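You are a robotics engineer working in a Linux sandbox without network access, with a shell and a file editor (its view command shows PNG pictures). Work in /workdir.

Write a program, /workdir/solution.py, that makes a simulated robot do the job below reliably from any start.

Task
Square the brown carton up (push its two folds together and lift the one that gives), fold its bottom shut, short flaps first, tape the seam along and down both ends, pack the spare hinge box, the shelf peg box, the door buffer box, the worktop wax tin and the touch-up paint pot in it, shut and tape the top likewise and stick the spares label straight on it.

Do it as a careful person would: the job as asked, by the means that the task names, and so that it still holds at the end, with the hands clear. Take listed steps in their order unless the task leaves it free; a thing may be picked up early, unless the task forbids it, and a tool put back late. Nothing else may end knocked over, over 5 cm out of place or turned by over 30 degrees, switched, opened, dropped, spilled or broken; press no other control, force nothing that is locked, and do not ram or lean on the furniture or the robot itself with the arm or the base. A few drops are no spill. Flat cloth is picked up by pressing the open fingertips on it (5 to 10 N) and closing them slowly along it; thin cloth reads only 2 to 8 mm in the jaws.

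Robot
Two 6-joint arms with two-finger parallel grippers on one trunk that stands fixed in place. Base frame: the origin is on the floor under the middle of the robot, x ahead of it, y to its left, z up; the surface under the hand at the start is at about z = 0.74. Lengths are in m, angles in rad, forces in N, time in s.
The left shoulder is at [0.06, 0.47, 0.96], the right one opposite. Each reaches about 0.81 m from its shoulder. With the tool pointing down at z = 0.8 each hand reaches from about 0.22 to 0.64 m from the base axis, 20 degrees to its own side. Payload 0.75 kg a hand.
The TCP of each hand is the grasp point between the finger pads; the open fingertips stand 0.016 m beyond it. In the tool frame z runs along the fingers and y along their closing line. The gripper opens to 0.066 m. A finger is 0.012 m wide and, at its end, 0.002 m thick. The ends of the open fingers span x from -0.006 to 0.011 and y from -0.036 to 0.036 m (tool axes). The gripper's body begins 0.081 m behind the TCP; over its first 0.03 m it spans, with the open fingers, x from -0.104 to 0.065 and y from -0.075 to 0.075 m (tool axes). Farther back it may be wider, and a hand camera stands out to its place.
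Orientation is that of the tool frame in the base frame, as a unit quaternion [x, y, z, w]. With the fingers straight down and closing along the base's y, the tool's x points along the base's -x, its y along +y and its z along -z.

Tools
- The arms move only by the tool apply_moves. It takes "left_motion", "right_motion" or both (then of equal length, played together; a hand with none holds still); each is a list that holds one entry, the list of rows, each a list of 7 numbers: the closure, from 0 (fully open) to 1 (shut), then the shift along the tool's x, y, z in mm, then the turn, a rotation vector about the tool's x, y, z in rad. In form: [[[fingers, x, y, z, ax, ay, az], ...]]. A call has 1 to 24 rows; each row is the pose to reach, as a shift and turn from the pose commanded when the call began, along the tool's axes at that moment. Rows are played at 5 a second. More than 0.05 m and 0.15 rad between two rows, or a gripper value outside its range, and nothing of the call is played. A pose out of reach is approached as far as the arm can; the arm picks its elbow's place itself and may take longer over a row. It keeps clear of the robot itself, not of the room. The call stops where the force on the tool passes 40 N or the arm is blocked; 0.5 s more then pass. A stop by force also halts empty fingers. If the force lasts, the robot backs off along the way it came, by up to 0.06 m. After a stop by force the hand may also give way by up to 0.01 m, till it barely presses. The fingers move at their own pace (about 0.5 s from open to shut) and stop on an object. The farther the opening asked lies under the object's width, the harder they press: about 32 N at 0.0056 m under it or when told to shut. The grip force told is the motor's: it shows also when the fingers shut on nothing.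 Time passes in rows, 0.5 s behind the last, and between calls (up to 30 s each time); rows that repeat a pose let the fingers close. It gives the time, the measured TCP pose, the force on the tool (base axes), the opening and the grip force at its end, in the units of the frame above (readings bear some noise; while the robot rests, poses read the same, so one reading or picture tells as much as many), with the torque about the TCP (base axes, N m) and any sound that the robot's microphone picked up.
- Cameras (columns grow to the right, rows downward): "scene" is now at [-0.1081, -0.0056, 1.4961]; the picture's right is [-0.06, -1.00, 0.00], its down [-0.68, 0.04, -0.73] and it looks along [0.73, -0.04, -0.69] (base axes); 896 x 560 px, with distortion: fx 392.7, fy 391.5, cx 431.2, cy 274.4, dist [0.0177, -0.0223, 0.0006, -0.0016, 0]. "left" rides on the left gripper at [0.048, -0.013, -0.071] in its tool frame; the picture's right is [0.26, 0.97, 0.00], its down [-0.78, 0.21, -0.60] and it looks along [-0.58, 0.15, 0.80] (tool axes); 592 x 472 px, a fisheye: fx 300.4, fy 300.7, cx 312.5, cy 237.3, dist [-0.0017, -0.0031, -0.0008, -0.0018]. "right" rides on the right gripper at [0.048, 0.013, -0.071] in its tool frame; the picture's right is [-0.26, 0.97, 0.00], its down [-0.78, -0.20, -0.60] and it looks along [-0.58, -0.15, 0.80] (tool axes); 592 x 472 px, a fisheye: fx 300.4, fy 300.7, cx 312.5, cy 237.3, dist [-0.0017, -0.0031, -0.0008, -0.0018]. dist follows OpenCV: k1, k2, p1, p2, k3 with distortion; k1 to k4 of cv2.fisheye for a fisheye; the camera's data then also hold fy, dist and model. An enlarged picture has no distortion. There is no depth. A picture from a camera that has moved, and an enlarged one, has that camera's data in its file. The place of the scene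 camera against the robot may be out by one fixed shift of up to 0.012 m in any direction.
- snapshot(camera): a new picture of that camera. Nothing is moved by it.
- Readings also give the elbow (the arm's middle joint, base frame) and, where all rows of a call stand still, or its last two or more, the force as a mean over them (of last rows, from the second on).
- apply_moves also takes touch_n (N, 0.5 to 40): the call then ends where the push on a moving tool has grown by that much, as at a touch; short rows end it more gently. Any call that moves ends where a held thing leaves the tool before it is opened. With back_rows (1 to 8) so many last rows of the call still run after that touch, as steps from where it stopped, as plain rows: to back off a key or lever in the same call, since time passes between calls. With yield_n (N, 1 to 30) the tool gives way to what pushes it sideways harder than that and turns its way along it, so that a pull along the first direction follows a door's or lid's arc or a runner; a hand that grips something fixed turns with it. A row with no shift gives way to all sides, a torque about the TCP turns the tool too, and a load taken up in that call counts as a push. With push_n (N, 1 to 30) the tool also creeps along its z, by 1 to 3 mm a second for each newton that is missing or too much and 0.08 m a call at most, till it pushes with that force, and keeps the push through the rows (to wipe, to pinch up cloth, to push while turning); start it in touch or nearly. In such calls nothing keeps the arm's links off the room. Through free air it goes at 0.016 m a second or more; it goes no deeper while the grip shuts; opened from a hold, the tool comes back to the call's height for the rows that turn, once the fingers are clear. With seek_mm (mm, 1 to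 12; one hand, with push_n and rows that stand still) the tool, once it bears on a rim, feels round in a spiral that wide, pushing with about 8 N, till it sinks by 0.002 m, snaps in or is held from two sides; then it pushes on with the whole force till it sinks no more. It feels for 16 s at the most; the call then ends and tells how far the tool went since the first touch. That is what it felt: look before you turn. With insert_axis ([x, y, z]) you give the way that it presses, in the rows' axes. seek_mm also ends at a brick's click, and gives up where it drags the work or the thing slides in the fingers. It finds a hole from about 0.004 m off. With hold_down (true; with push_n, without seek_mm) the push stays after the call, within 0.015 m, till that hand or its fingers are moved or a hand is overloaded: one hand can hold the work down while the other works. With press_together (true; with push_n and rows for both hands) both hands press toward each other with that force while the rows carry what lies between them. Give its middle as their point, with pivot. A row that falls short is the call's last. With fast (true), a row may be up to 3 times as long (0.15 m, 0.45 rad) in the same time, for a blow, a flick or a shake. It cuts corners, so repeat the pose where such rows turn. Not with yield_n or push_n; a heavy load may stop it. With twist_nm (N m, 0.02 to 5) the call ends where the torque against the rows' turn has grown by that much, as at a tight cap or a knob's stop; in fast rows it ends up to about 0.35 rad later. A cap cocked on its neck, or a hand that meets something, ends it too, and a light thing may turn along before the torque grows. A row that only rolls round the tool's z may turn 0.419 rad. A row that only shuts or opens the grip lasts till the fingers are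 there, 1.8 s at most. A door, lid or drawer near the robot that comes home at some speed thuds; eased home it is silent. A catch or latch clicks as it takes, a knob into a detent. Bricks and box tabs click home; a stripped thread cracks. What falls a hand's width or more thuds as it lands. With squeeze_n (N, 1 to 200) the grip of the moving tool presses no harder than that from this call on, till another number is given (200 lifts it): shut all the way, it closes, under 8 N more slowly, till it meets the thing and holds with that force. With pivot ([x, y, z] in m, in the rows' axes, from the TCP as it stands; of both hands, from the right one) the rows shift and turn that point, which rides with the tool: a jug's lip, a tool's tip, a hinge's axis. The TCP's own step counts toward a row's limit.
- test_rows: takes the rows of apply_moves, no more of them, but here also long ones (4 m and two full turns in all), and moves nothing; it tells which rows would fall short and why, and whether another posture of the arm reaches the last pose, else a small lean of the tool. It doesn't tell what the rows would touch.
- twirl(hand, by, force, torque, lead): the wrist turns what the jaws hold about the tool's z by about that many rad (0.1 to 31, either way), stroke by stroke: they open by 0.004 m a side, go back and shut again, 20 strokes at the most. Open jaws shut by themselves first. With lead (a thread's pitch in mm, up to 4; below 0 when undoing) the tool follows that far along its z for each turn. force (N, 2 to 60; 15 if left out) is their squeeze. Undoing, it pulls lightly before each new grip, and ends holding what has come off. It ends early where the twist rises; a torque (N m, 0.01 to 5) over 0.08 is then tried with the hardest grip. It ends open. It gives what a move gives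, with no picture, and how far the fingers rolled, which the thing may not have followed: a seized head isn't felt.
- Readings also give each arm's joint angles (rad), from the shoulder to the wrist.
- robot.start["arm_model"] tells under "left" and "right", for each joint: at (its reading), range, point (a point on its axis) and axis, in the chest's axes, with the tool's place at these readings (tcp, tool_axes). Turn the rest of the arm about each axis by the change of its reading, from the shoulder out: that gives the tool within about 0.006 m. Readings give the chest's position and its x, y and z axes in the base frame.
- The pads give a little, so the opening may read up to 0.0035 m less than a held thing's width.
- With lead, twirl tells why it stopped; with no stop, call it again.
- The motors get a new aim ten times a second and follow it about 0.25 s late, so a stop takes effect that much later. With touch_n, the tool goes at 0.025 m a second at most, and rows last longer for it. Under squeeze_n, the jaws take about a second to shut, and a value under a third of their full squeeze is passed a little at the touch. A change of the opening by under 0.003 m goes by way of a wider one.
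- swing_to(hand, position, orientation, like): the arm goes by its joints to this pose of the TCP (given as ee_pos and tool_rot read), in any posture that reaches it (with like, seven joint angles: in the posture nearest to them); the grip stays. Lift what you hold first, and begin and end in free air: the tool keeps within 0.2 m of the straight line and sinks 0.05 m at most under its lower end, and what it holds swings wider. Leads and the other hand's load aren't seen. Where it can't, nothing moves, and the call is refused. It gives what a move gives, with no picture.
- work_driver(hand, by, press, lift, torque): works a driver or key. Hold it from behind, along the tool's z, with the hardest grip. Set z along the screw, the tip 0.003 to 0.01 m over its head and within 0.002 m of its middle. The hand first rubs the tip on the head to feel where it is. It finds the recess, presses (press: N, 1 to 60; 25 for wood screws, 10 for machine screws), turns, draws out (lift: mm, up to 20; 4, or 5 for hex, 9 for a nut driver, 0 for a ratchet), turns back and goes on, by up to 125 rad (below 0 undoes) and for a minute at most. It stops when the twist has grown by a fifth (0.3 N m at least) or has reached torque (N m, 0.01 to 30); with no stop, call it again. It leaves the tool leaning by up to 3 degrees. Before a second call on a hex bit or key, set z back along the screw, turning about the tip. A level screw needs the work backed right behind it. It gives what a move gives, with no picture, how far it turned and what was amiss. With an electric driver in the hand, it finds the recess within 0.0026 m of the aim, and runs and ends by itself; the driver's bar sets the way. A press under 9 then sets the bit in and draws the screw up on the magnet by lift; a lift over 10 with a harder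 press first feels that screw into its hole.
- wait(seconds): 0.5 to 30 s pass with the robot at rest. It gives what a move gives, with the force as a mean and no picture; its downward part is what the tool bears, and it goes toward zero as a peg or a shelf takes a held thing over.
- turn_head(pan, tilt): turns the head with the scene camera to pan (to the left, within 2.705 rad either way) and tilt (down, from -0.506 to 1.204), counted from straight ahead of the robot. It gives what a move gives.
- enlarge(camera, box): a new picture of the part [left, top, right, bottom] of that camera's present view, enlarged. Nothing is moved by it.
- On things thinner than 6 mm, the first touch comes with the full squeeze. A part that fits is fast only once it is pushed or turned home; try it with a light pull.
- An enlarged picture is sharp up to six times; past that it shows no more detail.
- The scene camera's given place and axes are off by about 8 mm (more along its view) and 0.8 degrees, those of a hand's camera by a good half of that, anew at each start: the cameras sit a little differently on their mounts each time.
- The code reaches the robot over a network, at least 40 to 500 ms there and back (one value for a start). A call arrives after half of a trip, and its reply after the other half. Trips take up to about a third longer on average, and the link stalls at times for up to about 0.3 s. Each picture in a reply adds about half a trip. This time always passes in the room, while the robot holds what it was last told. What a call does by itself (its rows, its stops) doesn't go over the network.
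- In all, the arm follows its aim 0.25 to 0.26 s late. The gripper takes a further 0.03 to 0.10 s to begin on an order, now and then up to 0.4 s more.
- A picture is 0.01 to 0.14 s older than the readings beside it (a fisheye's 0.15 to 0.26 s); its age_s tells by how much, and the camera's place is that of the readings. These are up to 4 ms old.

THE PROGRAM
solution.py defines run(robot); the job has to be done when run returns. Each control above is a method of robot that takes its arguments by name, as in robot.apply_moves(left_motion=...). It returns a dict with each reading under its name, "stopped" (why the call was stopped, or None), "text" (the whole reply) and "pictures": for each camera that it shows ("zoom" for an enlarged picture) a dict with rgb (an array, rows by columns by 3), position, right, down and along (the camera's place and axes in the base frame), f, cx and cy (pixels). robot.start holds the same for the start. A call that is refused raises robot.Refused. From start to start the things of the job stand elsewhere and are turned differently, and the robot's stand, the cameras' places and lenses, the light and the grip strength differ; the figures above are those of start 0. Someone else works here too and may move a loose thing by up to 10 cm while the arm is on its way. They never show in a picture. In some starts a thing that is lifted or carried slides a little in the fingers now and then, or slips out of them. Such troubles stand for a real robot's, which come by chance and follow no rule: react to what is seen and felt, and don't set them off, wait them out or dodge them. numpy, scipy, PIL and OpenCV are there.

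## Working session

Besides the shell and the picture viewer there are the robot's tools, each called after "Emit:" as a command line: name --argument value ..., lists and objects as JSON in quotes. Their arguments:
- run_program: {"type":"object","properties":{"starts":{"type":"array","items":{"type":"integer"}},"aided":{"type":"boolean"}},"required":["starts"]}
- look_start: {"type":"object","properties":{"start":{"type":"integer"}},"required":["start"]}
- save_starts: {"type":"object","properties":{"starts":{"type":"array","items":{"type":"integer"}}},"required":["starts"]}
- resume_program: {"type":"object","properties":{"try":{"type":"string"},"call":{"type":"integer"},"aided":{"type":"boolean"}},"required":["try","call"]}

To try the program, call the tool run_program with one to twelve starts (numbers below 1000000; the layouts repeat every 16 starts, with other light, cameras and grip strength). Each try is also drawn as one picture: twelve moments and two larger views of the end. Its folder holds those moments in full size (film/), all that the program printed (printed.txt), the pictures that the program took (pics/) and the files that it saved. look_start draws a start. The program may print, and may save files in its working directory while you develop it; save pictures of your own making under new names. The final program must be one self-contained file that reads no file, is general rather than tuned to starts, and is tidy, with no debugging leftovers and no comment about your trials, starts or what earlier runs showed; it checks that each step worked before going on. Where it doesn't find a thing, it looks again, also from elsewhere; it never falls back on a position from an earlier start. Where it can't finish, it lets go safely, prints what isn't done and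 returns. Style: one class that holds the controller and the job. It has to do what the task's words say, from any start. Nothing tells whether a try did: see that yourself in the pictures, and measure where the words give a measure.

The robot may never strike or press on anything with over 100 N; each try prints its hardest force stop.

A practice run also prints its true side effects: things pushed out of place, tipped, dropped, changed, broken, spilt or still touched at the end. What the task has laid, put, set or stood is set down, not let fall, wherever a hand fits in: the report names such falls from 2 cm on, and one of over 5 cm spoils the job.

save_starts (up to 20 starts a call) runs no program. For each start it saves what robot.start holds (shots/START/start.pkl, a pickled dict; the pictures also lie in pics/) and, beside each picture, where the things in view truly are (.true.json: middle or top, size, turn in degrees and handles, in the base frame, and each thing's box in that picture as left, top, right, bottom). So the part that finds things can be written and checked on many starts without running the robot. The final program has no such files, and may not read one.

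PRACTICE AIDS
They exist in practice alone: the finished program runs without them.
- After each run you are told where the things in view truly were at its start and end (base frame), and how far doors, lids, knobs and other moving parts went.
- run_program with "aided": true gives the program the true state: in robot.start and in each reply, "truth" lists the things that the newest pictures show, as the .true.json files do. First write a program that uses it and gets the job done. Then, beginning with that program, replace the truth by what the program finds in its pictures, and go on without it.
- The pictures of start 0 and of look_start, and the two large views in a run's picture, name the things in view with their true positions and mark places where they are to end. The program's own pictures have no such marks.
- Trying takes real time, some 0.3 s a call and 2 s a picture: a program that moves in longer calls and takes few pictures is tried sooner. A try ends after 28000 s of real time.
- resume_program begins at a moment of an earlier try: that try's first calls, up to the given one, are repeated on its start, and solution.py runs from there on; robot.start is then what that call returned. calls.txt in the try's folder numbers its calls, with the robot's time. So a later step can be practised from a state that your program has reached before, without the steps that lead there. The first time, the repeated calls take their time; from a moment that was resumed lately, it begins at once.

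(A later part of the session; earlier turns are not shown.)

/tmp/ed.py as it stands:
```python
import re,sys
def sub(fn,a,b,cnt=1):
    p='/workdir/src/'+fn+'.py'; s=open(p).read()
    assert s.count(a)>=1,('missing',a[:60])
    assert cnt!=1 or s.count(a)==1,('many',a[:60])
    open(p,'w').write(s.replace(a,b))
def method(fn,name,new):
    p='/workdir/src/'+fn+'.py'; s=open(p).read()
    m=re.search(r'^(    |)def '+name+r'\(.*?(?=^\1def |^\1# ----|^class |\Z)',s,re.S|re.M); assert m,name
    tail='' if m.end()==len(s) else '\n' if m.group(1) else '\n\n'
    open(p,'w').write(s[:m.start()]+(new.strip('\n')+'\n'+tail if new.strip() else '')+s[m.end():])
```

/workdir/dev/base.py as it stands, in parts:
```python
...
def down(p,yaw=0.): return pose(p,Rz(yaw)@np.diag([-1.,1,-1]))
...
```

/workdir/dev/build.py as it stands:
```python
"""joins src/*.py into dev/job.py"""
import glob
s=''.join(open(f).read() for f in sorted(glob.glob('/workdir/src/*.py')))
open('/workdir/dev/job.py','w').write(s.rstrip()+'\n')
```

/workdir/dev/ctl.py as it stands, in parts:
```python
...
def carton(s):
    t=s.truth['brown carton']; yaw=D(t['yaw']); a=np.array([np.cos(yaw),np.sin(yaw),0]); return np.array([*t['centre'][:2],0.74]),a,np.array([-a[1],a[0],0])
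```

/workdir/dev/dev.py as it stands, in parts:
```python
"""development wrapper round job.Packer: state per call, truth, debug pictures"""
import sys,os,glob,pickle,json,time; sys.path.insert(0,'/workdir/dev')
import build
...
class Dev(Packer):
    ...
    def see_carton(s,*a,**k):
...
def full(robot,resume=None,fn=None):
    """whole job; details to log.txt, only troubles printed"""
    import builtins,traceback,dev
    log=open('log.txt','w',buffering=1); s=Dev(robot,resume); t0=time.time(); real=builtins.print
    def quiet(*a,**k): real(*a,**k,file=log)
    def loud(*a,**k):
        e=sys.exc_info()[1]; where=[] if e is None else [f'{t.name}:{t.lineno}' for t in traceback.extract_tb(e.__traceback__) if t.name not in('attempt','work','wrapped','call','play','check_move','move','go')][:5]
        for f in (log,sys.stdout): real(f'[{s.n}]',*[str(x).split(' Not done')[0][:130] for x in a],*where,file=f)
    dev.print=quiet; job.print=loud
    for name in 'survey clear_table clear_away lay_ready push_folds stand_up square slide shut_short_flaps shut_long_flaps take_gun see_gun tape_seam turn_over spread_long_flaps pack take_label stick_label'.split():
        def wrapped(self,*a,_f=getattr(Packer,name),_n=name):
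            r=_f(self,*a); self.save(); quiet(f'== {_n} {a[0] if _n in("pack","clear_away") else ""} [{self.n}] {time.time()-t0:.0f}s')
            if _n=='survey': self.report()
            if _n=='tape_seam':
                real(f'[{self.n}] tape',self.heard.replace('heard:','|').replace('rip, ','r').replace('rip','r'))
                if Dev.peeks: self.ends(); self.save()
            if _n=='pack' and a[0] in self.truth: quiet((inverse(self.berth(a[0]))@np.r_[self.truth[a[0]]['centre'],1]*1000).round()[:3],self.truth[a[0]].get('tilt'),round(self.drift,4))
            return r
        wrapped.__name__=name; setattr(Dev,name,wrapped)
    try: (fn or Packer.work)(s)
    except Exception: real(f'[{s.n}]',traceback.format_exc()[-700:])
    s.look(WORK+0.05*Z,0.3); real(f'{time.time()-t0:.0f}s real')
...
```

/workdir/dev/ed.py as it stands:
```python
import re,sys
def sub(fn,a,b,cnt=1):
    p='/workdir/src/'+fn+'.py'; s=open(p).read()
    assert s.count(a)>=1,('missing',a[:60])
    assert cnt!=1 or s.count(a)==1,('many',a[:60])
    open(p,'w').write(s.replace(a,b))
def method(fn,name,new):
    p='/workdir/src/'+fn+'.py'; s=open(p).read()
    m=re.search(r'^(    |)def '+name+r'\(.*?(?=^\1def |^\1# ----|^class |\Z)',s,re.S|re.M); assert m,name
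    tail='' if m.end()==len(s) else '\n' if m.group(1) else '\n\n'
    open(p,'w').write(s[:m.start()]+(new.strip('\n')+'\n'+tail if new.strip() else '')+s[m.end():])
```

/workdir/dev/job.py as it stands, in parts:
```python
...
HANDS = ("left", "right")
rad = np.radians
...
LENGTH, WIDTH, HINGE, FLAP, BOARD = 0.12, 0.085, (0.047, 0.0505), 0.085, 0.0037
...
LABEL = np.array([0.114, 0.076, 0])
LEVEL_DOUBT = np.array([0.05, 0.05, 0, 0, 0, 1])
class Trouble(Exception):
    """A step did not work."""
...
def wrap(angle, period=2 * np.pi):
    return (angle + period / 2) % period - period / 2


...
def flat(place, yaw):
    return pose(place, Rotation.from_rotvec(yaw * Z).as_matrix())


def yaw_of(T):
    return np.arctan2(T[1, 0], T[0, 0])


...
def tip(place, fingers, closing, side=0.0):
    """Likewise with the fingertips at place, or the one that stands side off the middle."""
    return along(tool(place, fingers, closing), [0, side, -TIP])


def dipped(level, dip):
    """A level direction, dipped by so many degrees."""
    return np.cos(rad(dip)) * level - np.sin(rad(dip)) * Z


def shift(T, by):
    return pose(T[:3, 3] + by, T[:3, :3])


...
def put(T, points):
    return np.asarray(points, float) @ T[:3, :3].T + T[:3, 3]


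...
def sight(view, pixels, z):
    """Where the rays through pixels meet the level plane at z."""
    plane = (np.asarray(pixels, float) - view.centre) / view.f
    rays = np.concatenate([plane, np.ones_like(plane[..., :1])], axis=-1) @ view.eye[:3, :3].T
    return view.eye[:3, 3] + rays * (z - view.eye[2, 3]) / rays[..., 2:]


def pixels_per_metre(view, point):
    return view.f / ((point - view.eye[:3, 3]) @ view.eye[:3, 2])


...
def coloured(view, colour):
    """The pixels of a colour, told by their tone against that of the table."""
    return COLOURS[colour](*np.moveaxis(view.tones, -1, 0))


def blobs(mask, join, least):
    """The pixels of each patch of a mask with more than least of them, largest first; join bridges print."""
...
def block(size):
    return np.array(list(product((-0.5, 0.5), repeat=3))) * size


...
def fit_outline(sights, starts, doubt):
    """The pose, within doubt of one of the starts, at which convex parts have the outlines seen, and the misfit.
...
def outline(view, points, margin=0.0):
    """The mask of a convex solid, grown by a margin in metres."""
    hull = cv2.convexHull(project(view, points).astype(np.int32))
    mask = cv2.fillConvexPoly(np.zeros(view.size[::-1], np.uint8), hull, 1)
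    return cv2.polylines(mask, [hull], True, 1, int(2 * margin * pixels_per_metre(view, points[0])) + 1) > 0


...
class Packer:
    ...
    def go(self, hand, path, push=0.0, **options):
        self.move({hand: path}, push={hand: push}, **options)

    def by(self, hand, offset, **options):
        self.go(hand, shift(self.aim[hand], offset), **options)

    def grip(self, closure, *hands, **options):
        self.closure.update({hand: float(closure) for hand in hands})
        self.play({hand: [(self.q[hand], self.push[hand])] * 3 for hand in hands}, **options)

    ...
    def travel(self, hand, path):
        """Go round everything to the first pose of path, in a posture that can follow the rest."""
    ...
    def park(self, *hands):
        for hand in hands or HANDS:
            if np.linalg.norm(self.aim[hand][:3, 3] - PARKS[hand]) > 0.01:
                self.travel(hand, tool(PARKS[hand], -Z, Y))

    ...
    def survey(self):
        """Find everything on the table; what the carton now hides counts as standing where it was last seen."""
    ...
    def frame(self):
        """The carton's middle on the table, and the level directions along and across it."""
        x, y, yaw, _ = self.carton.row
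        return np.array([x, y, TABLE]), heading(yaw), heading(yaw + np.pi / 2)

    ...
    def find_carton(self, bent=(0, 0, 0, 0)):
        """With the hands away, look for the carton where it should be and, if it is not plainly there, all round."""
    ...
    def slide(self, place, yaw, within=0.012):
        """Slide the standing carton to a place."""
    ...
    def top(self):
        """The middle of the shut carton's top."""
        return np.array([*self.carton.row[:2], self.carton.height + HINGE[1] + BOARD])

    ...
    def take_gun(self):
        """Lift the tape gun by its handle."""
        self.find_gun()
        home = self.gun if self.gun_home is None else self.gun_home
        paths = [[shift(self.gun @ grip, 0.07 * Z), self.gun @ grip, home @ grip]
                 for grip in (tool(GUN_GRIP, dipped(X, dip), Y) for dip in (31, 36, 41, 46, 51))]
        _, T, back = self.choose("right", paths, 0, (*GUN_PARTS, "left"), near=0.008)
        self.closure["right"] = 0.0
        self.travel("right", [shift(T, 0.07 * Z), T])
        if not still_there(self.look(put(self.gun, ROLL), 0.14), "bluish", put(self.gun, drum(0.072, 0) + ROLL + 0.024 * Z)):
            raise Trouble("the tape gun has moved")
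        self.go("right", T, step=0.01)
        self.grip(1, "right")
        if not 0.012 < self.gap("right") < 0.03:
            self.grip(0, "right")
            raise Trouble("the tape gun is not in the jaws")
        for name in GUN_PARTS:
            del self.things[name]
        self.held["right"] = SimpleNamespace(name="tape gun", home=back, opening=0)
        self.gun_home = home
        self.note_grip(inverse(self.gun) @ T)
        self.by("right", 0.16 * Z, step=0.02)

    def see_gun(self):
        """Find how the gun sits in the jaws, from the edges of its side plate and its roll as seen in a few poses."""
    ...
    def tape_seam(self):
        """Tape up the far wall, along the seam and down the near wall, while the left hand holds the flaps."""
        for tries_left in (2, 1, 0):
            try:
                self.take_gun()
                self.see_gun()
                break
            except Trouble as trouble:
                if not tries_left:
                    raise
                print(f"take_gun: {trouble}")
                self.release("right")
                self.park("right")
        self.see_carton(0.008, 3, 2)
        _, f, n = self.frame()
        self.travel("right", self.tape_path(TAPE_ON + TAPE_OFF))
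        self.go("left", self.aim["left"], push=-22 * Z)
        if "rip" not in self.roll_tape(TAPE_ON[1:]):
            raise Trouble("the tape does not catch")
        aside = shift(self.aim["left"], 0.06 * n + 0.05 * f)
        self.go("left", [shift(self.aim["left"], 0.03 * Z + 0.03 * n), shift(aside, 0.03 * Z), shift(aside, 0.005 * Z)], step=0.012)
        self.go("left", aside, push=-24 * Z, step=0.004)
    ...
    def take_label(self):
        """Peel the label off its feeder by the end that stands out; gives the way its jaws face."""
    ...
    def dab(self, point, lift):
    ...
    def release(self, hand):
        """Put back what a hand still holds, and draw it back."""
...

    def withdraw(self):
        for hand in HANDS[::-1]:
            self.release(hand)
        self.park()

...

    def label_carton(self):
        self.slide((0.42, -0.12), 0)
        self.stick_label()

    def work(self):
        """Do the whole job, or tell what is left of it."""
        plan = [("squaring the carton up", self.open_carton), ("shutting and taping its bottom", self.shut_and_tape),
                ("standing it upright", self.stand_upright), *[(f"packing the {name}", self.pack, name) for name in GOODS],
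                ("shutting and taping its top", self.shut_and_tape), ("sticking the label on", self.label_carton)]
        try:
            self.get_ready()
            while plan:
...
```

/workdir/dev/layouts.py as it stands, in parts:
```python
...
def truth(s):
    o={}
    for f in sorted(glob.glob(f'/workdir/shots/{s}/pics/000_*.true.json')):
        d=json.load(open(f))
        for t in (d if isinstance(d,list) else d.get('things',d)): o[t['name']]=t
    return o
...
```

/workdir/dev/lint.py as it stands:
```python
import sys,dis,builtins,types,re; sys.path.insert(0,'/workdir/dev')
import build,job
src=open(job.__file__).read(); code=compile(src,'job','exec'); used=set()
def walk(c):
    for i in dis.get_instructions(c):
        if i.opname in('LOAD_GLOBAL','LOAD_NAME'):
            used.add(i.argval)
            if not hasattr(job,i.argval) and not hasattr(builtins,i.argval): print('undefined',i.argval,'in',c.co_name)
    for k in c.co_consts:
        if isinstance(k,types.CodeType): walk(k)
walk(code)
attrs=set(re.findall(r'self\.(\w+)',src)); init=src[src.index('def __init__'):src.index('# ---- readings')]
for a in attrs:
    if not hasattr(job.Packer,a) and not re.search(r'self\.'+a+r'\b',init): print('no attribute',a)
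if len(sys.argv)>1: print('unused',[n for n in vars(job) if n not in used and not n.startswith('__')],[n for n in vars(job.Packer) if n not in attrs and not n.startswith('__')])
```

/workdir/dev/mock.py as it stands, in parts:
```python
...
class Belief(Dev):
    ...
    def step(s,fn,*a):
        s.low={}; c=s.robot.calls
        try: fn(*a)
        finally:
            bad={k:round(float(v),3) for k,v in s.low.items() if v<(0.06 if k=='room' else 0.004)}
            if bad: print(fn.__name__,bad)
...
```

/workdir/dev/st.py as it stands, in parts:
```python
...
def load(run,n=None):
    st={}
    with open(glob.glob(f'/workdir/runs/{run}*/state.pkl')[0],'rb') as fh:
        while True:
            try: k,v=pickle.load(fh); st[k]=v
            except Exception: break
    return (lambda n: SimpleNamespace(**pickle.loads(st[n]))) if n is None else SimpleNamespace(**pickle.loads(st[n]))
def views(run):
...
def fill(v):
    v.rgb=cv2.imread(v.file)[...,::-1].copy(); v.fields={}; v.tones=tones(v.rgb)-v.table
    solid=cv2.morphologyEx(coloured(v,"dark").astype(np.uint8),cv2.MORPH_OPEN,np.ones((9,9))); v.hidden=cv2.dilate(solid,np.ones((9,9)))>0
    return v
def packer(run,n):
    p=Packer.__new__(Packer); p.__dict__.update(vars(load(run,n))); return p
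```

```bash
cd /workdir; cat > /tmp/e.py <<'EOF'
import sys; sys.path.insert(0,'/workdir/dev')
from ed import *
method('80_pack','stick_label','''
    def on_label(self, x, z=0.0):
        """A point over the middle line of the label's place beside the tape, x from its near end."""
        _, f, n = self.frame()
        return self.top() + 0.043 * n + (x - LABEL[0] / 2) * f + z * Z

    def bring_label(self, roll):
        """Hold the label over its place; gives the way down."""
        self.see_carton(0.008, 3)
        path = [tip(self.on_label(x, z), dipped(self.frame()[1], dip), roll * Z)
                for x, z, dip in ((0.024, 0.12, 30), (0.024, 0.07, 30), (0.018, 0.045, 28), (0.015, 0.025, 25), (0.015, 0.01, 22))]
        self.travel("left", path)
        self.see_carton(0.006, 2)
        return path

    def lay_label(self):
        """Lay the label along the carton; the right hand pins it there before the left lets go."""
        roll = self.take_label()
        self.load["left"] = (0, np.array([[0, 0, 0.05, 0.04], [0, 0, 0.09, 0.04]]))
        path, f = self.insist(partial(self.bring_label, roll), self.find_carton), self.frame()[1]
        del self.load["left"]
        self.go("left", path[1:], step=0.006)
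        self.dab(self.on_label(0.09), False)
        self.grip(0.8, "left")
        self.go("left", [shift(path[-1], 0.004 * Z - 0.04 * f), shift(path[-1], 0.05 * Z - 0.07 * f)], step=0.006)
        self.by("right", 0.03 * Z, step=0.01)
        self.park("left")

    def label_skew(self):
        """By how much the label on the carton's top is turned against its edges; None if it is not there."""
        view = self.find_carton()
        lid = flat(self.top(), self.carton.row[2])
        white = coloured(view, "white") & outline(view, put(lid, block([2 * LENGTH, 2 * WIDTH, 0])), 0.01)
        scale = pixels_per_metre(view, self.top())
        for pixels in blobs(white, 0.005 * scale, (0.045 * scale) ** 2):
            start = flat(sight(view, pixels.mean(axis=0), lid[2, 3]), yaw_of(lid))
            T, _ = fit_outline([(view, np.eye(4), pixels, block(LABEL))], [start], LEVEL_DOUBT)
            return abs(wrap(yaw_of(T) - yaw_of(lid), np.pi / 2))
''')
method('90_job','label_carton','''
    def label_carton(self):
        self.slide((0.42, -0.12), 0)
        if self.label_skew() is None:
            self.lay_label()
        for x in (0.06, 0.035, 0.01, 0.104):
            self.dab(self.on_label(x), True)
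        skew = self.label_skew()
        if skew is None or skew > rad(8):
            raise Trouble("the label does not lie straight on the carton")
''')
method('90_job','attempt','''
    def insist(self, step, remedy, tries=3):
        """Do a part of a step; after trouble, apply a remedy and try again."""
        for _ in range(tries - 1):
            try:
                return step()
            except Trouble as trouble:
                print(f"Once more, because {trouble}.")
                remedy()
        return step()

    def attempt(self, step, *arguments, tries=4):
        """Do a step; after trouble, draw back, look at everything anew and try again."""
        for left in range(tries - 1, -1, -1):
            try:
                return step(*arguments)
            except Trouble as trouble:
                print(f"Drawing back, because {trouble}.")
                self.withdraw()
                if not left or isinstance(trouble, NoRoom) and left < tries - 1:
                    raise
                self.survey()
''')
sub('75_tape','''        for tries_left in (2, 1, 0):
            try:
                self.take_gun()
                self.see_gun()
                break
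            except Trouble as trouble:
                if not tries_left:
                    raise
                print(f"take_gun: {trouble}")
                self.release("right")
                self.park("right")
''','''        self.insist(self.take_gun, partial(self.withdraw, "right"))
''')
sub('75_tape','''        self.by("right", 0.16 * Z, step=0.02)
''','''        self.by("right", 0.16 * Z, step=0.02)
        self.see_gun()
''')
sub('75_tape','"""Lift the tape gun by its handle."""','"""Lift the tape gun by its handle, and see how it hangs."""')
method('90_job','withdraw','''
    def withdraw(self, *hands):
        for hand in hands or HANDS[::-1]:
            self.release(hand)
        self.park(*hands)
''')
EOF
python3 /tmp/e.py; sed -i 's/take_label stick_label/take_label lay_label label_carton/' dev/dev.py; sed -i "s/if t.name not in('attempt','work'/if t.name not in('insist','attempt','work'/" dev/dev.py; python3 dev/build.py; python3 dev/lint.py; cat dev/st.py; ls runs | tail -20; ls runs/122_start0
```

```text
import sys,glob,pickle; sys.path.insert(0,'/workdir/dev')
from dev import *
def load(run,n=None):
    st={}
    with open(glob.glob(f'/workdir/runs/{run}*/state.pkl')[0],'rb') as fh:
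        while True:
            try: k,v=pickle.load(fh); st[k]=v
            except Exception: break
    return (lambda n: SimpleNamespace(**pickle.loads(st[n]))) if n is None else SimpleNamespace(**pickle.loads(st[n]))
def views(run):
    d=glob.glob(f'/workdir/runs/{run}*')[0]; out={}
    pics=[(json.load(open(j)),j[:-5]+'.png') for j in sorted(glob.glob(d+'/pics/*zoom.json'),key=lambda f:int(f.split('/')[-1].split('_')[0]))]; k=0
    with open(d+'/views.pkl','rb') as fh:
        while True:
            try: v=pickle.load(fh)
            except Exception: break
            while abs(pics[k][0]['f']-v.f)>0.06 or abs(pics[k][0]['cx']-v.centre[0])>0.06 or abs(pics[k][0]['cy']-v.centre[1])>0.06: k+=1
            v.file=pics[k][1]; k+=1; out[v.n]=v
    return out
def fill(v):
    v.rgb=cv2.imread(v.file)[...,::-1].copy(); v.fields={}; v.tones=tones(v.rgb)-v.table
    solid=cv2.morphologyEx(coloured(v,"dark").astype(np.uint8),cv2.MORPH_OPEN,np.ones((9,9))); v.hidden=cv2.dilate(solid,np.ones((9,9)))>0
    return v
def packer(run,n):
    p=Packer.__new__(Packer); p.__dict__.update(vars(load(run,n))); return p
120_start3
121_start3
122_start0
122_start1
122_start2
122_start3
122_start4
123_start4
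124_start3
125_start3
126_start3
127_start3
128_start3
129_start3
130_start3
131_start3
132_start3
133_start3
134_start1
135_start1
calls.txt
film
film.png
log.txt
o0100.jpg
o0145.jpg
o0203.jpg
o0207.jpg
o0213.jpg
o0217.jpg
o0223.jpg
o0229.jpg
o0235.jpg
o0239.jpg
o0265.jpg
o0267.jpg
o0271.jpg
o0274.jpg
o0282.jpg
o0286.jpg
o0298.jpg
o0301.jpg
o0321.jpg
o0325.jpg
o0340.jpg
o0353.jpg
o0359.jpg
o0368.jpg
o0372.jpg
o0377.jpg
o0382.jpg
o0397.jpg
o0421.jpg
o0438.jpg
o0446.jpg
o0454.jpg
o0467.jpg
o0472.jpg
o0478.jpg
o0489.jpg
o0492.jpg
o0500.jpg
o0523.jpg
o0526.jpg
o0533.jpg
o0562.jpg
o0565.jpg
o0573.jpg
o0595.jpg
o0598.jpg
o0605.jpg
o0627.jpg
o0631.jpg
o0639.jpg
o0646.jpg
o0656.jpg
o0659.jpg
o0679.jpg
o0683.jpg
o0697.jpg
o0708.jpg
o0715.jpg
o0720.jpg
o0726.jpg
o0741.jpg
o0768.jpg
o0782.jpg
o0791.jpg
o0799.jpg
pics
printed.txt
solution.py
state.pkl
views.pkl
```

```bash
cd /workdir; cat > /tmp/t.py <<'EOF'
import sys; sys.path.insert(0,'/workdir/dev')
from st import *
V=views('122_start0'); ks=sorted(V)[-6:]; print(ks)
for k in ks:
    p=packer('122_start0',k); v=fill(V[k]); p.find_carton=lambda: v
    r=p.label_skew(); t=v.truth.get('spares label'); print(k,None if r is None else np.degrees(r), t and (t['centre'],t['yaw'],t['tilt']), np.degrees(p.carton.row[2]))
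EOF
OMP_NUM_THREADS=1 python3 /tmp/t.py; tail -c 1500 runs/122_start0/printed.txt; cat > solution.py <<'EOF'
import sys; sys.path.insert(0,'/workdir/dev')
from dev import *
def run(robot): full(robot)
EOF
```

```text
[782, 791, 792, 794, 799, 826]
782 None ([0.45, 0.124, 0.815], -86.0, 0) 45.40623501157562
791 None ([0.45, 0.124, 0.815], -86.0, 0) 0.05659562986801997
792 None ([0.45, 0.124, 0.815], -86.0, 0) 0.05659562986801997
794 None ([0.45, 0.124, 0.815], -86.0, 0) 0.05659562986801997
799 None ([0.334, 0.116, 0.927], -86.0, 43) 0.05659562986801997
826 0.04835317991308653 ([0.414, -0.072, 0.845], -89.0, 0) 0.604339966469462
[249] open_carton: a move fell short: stopped in row 11 (right hand): the force on the tool passed its limit at 47 N (the readings are f open_carton:1904 push_folds:1398
[421] tape | rrr| r| r| snap
[768] tape | rrr| r| rsnap, r| snap
[825] The carton is packed, taped and labelled.
1971s real
```

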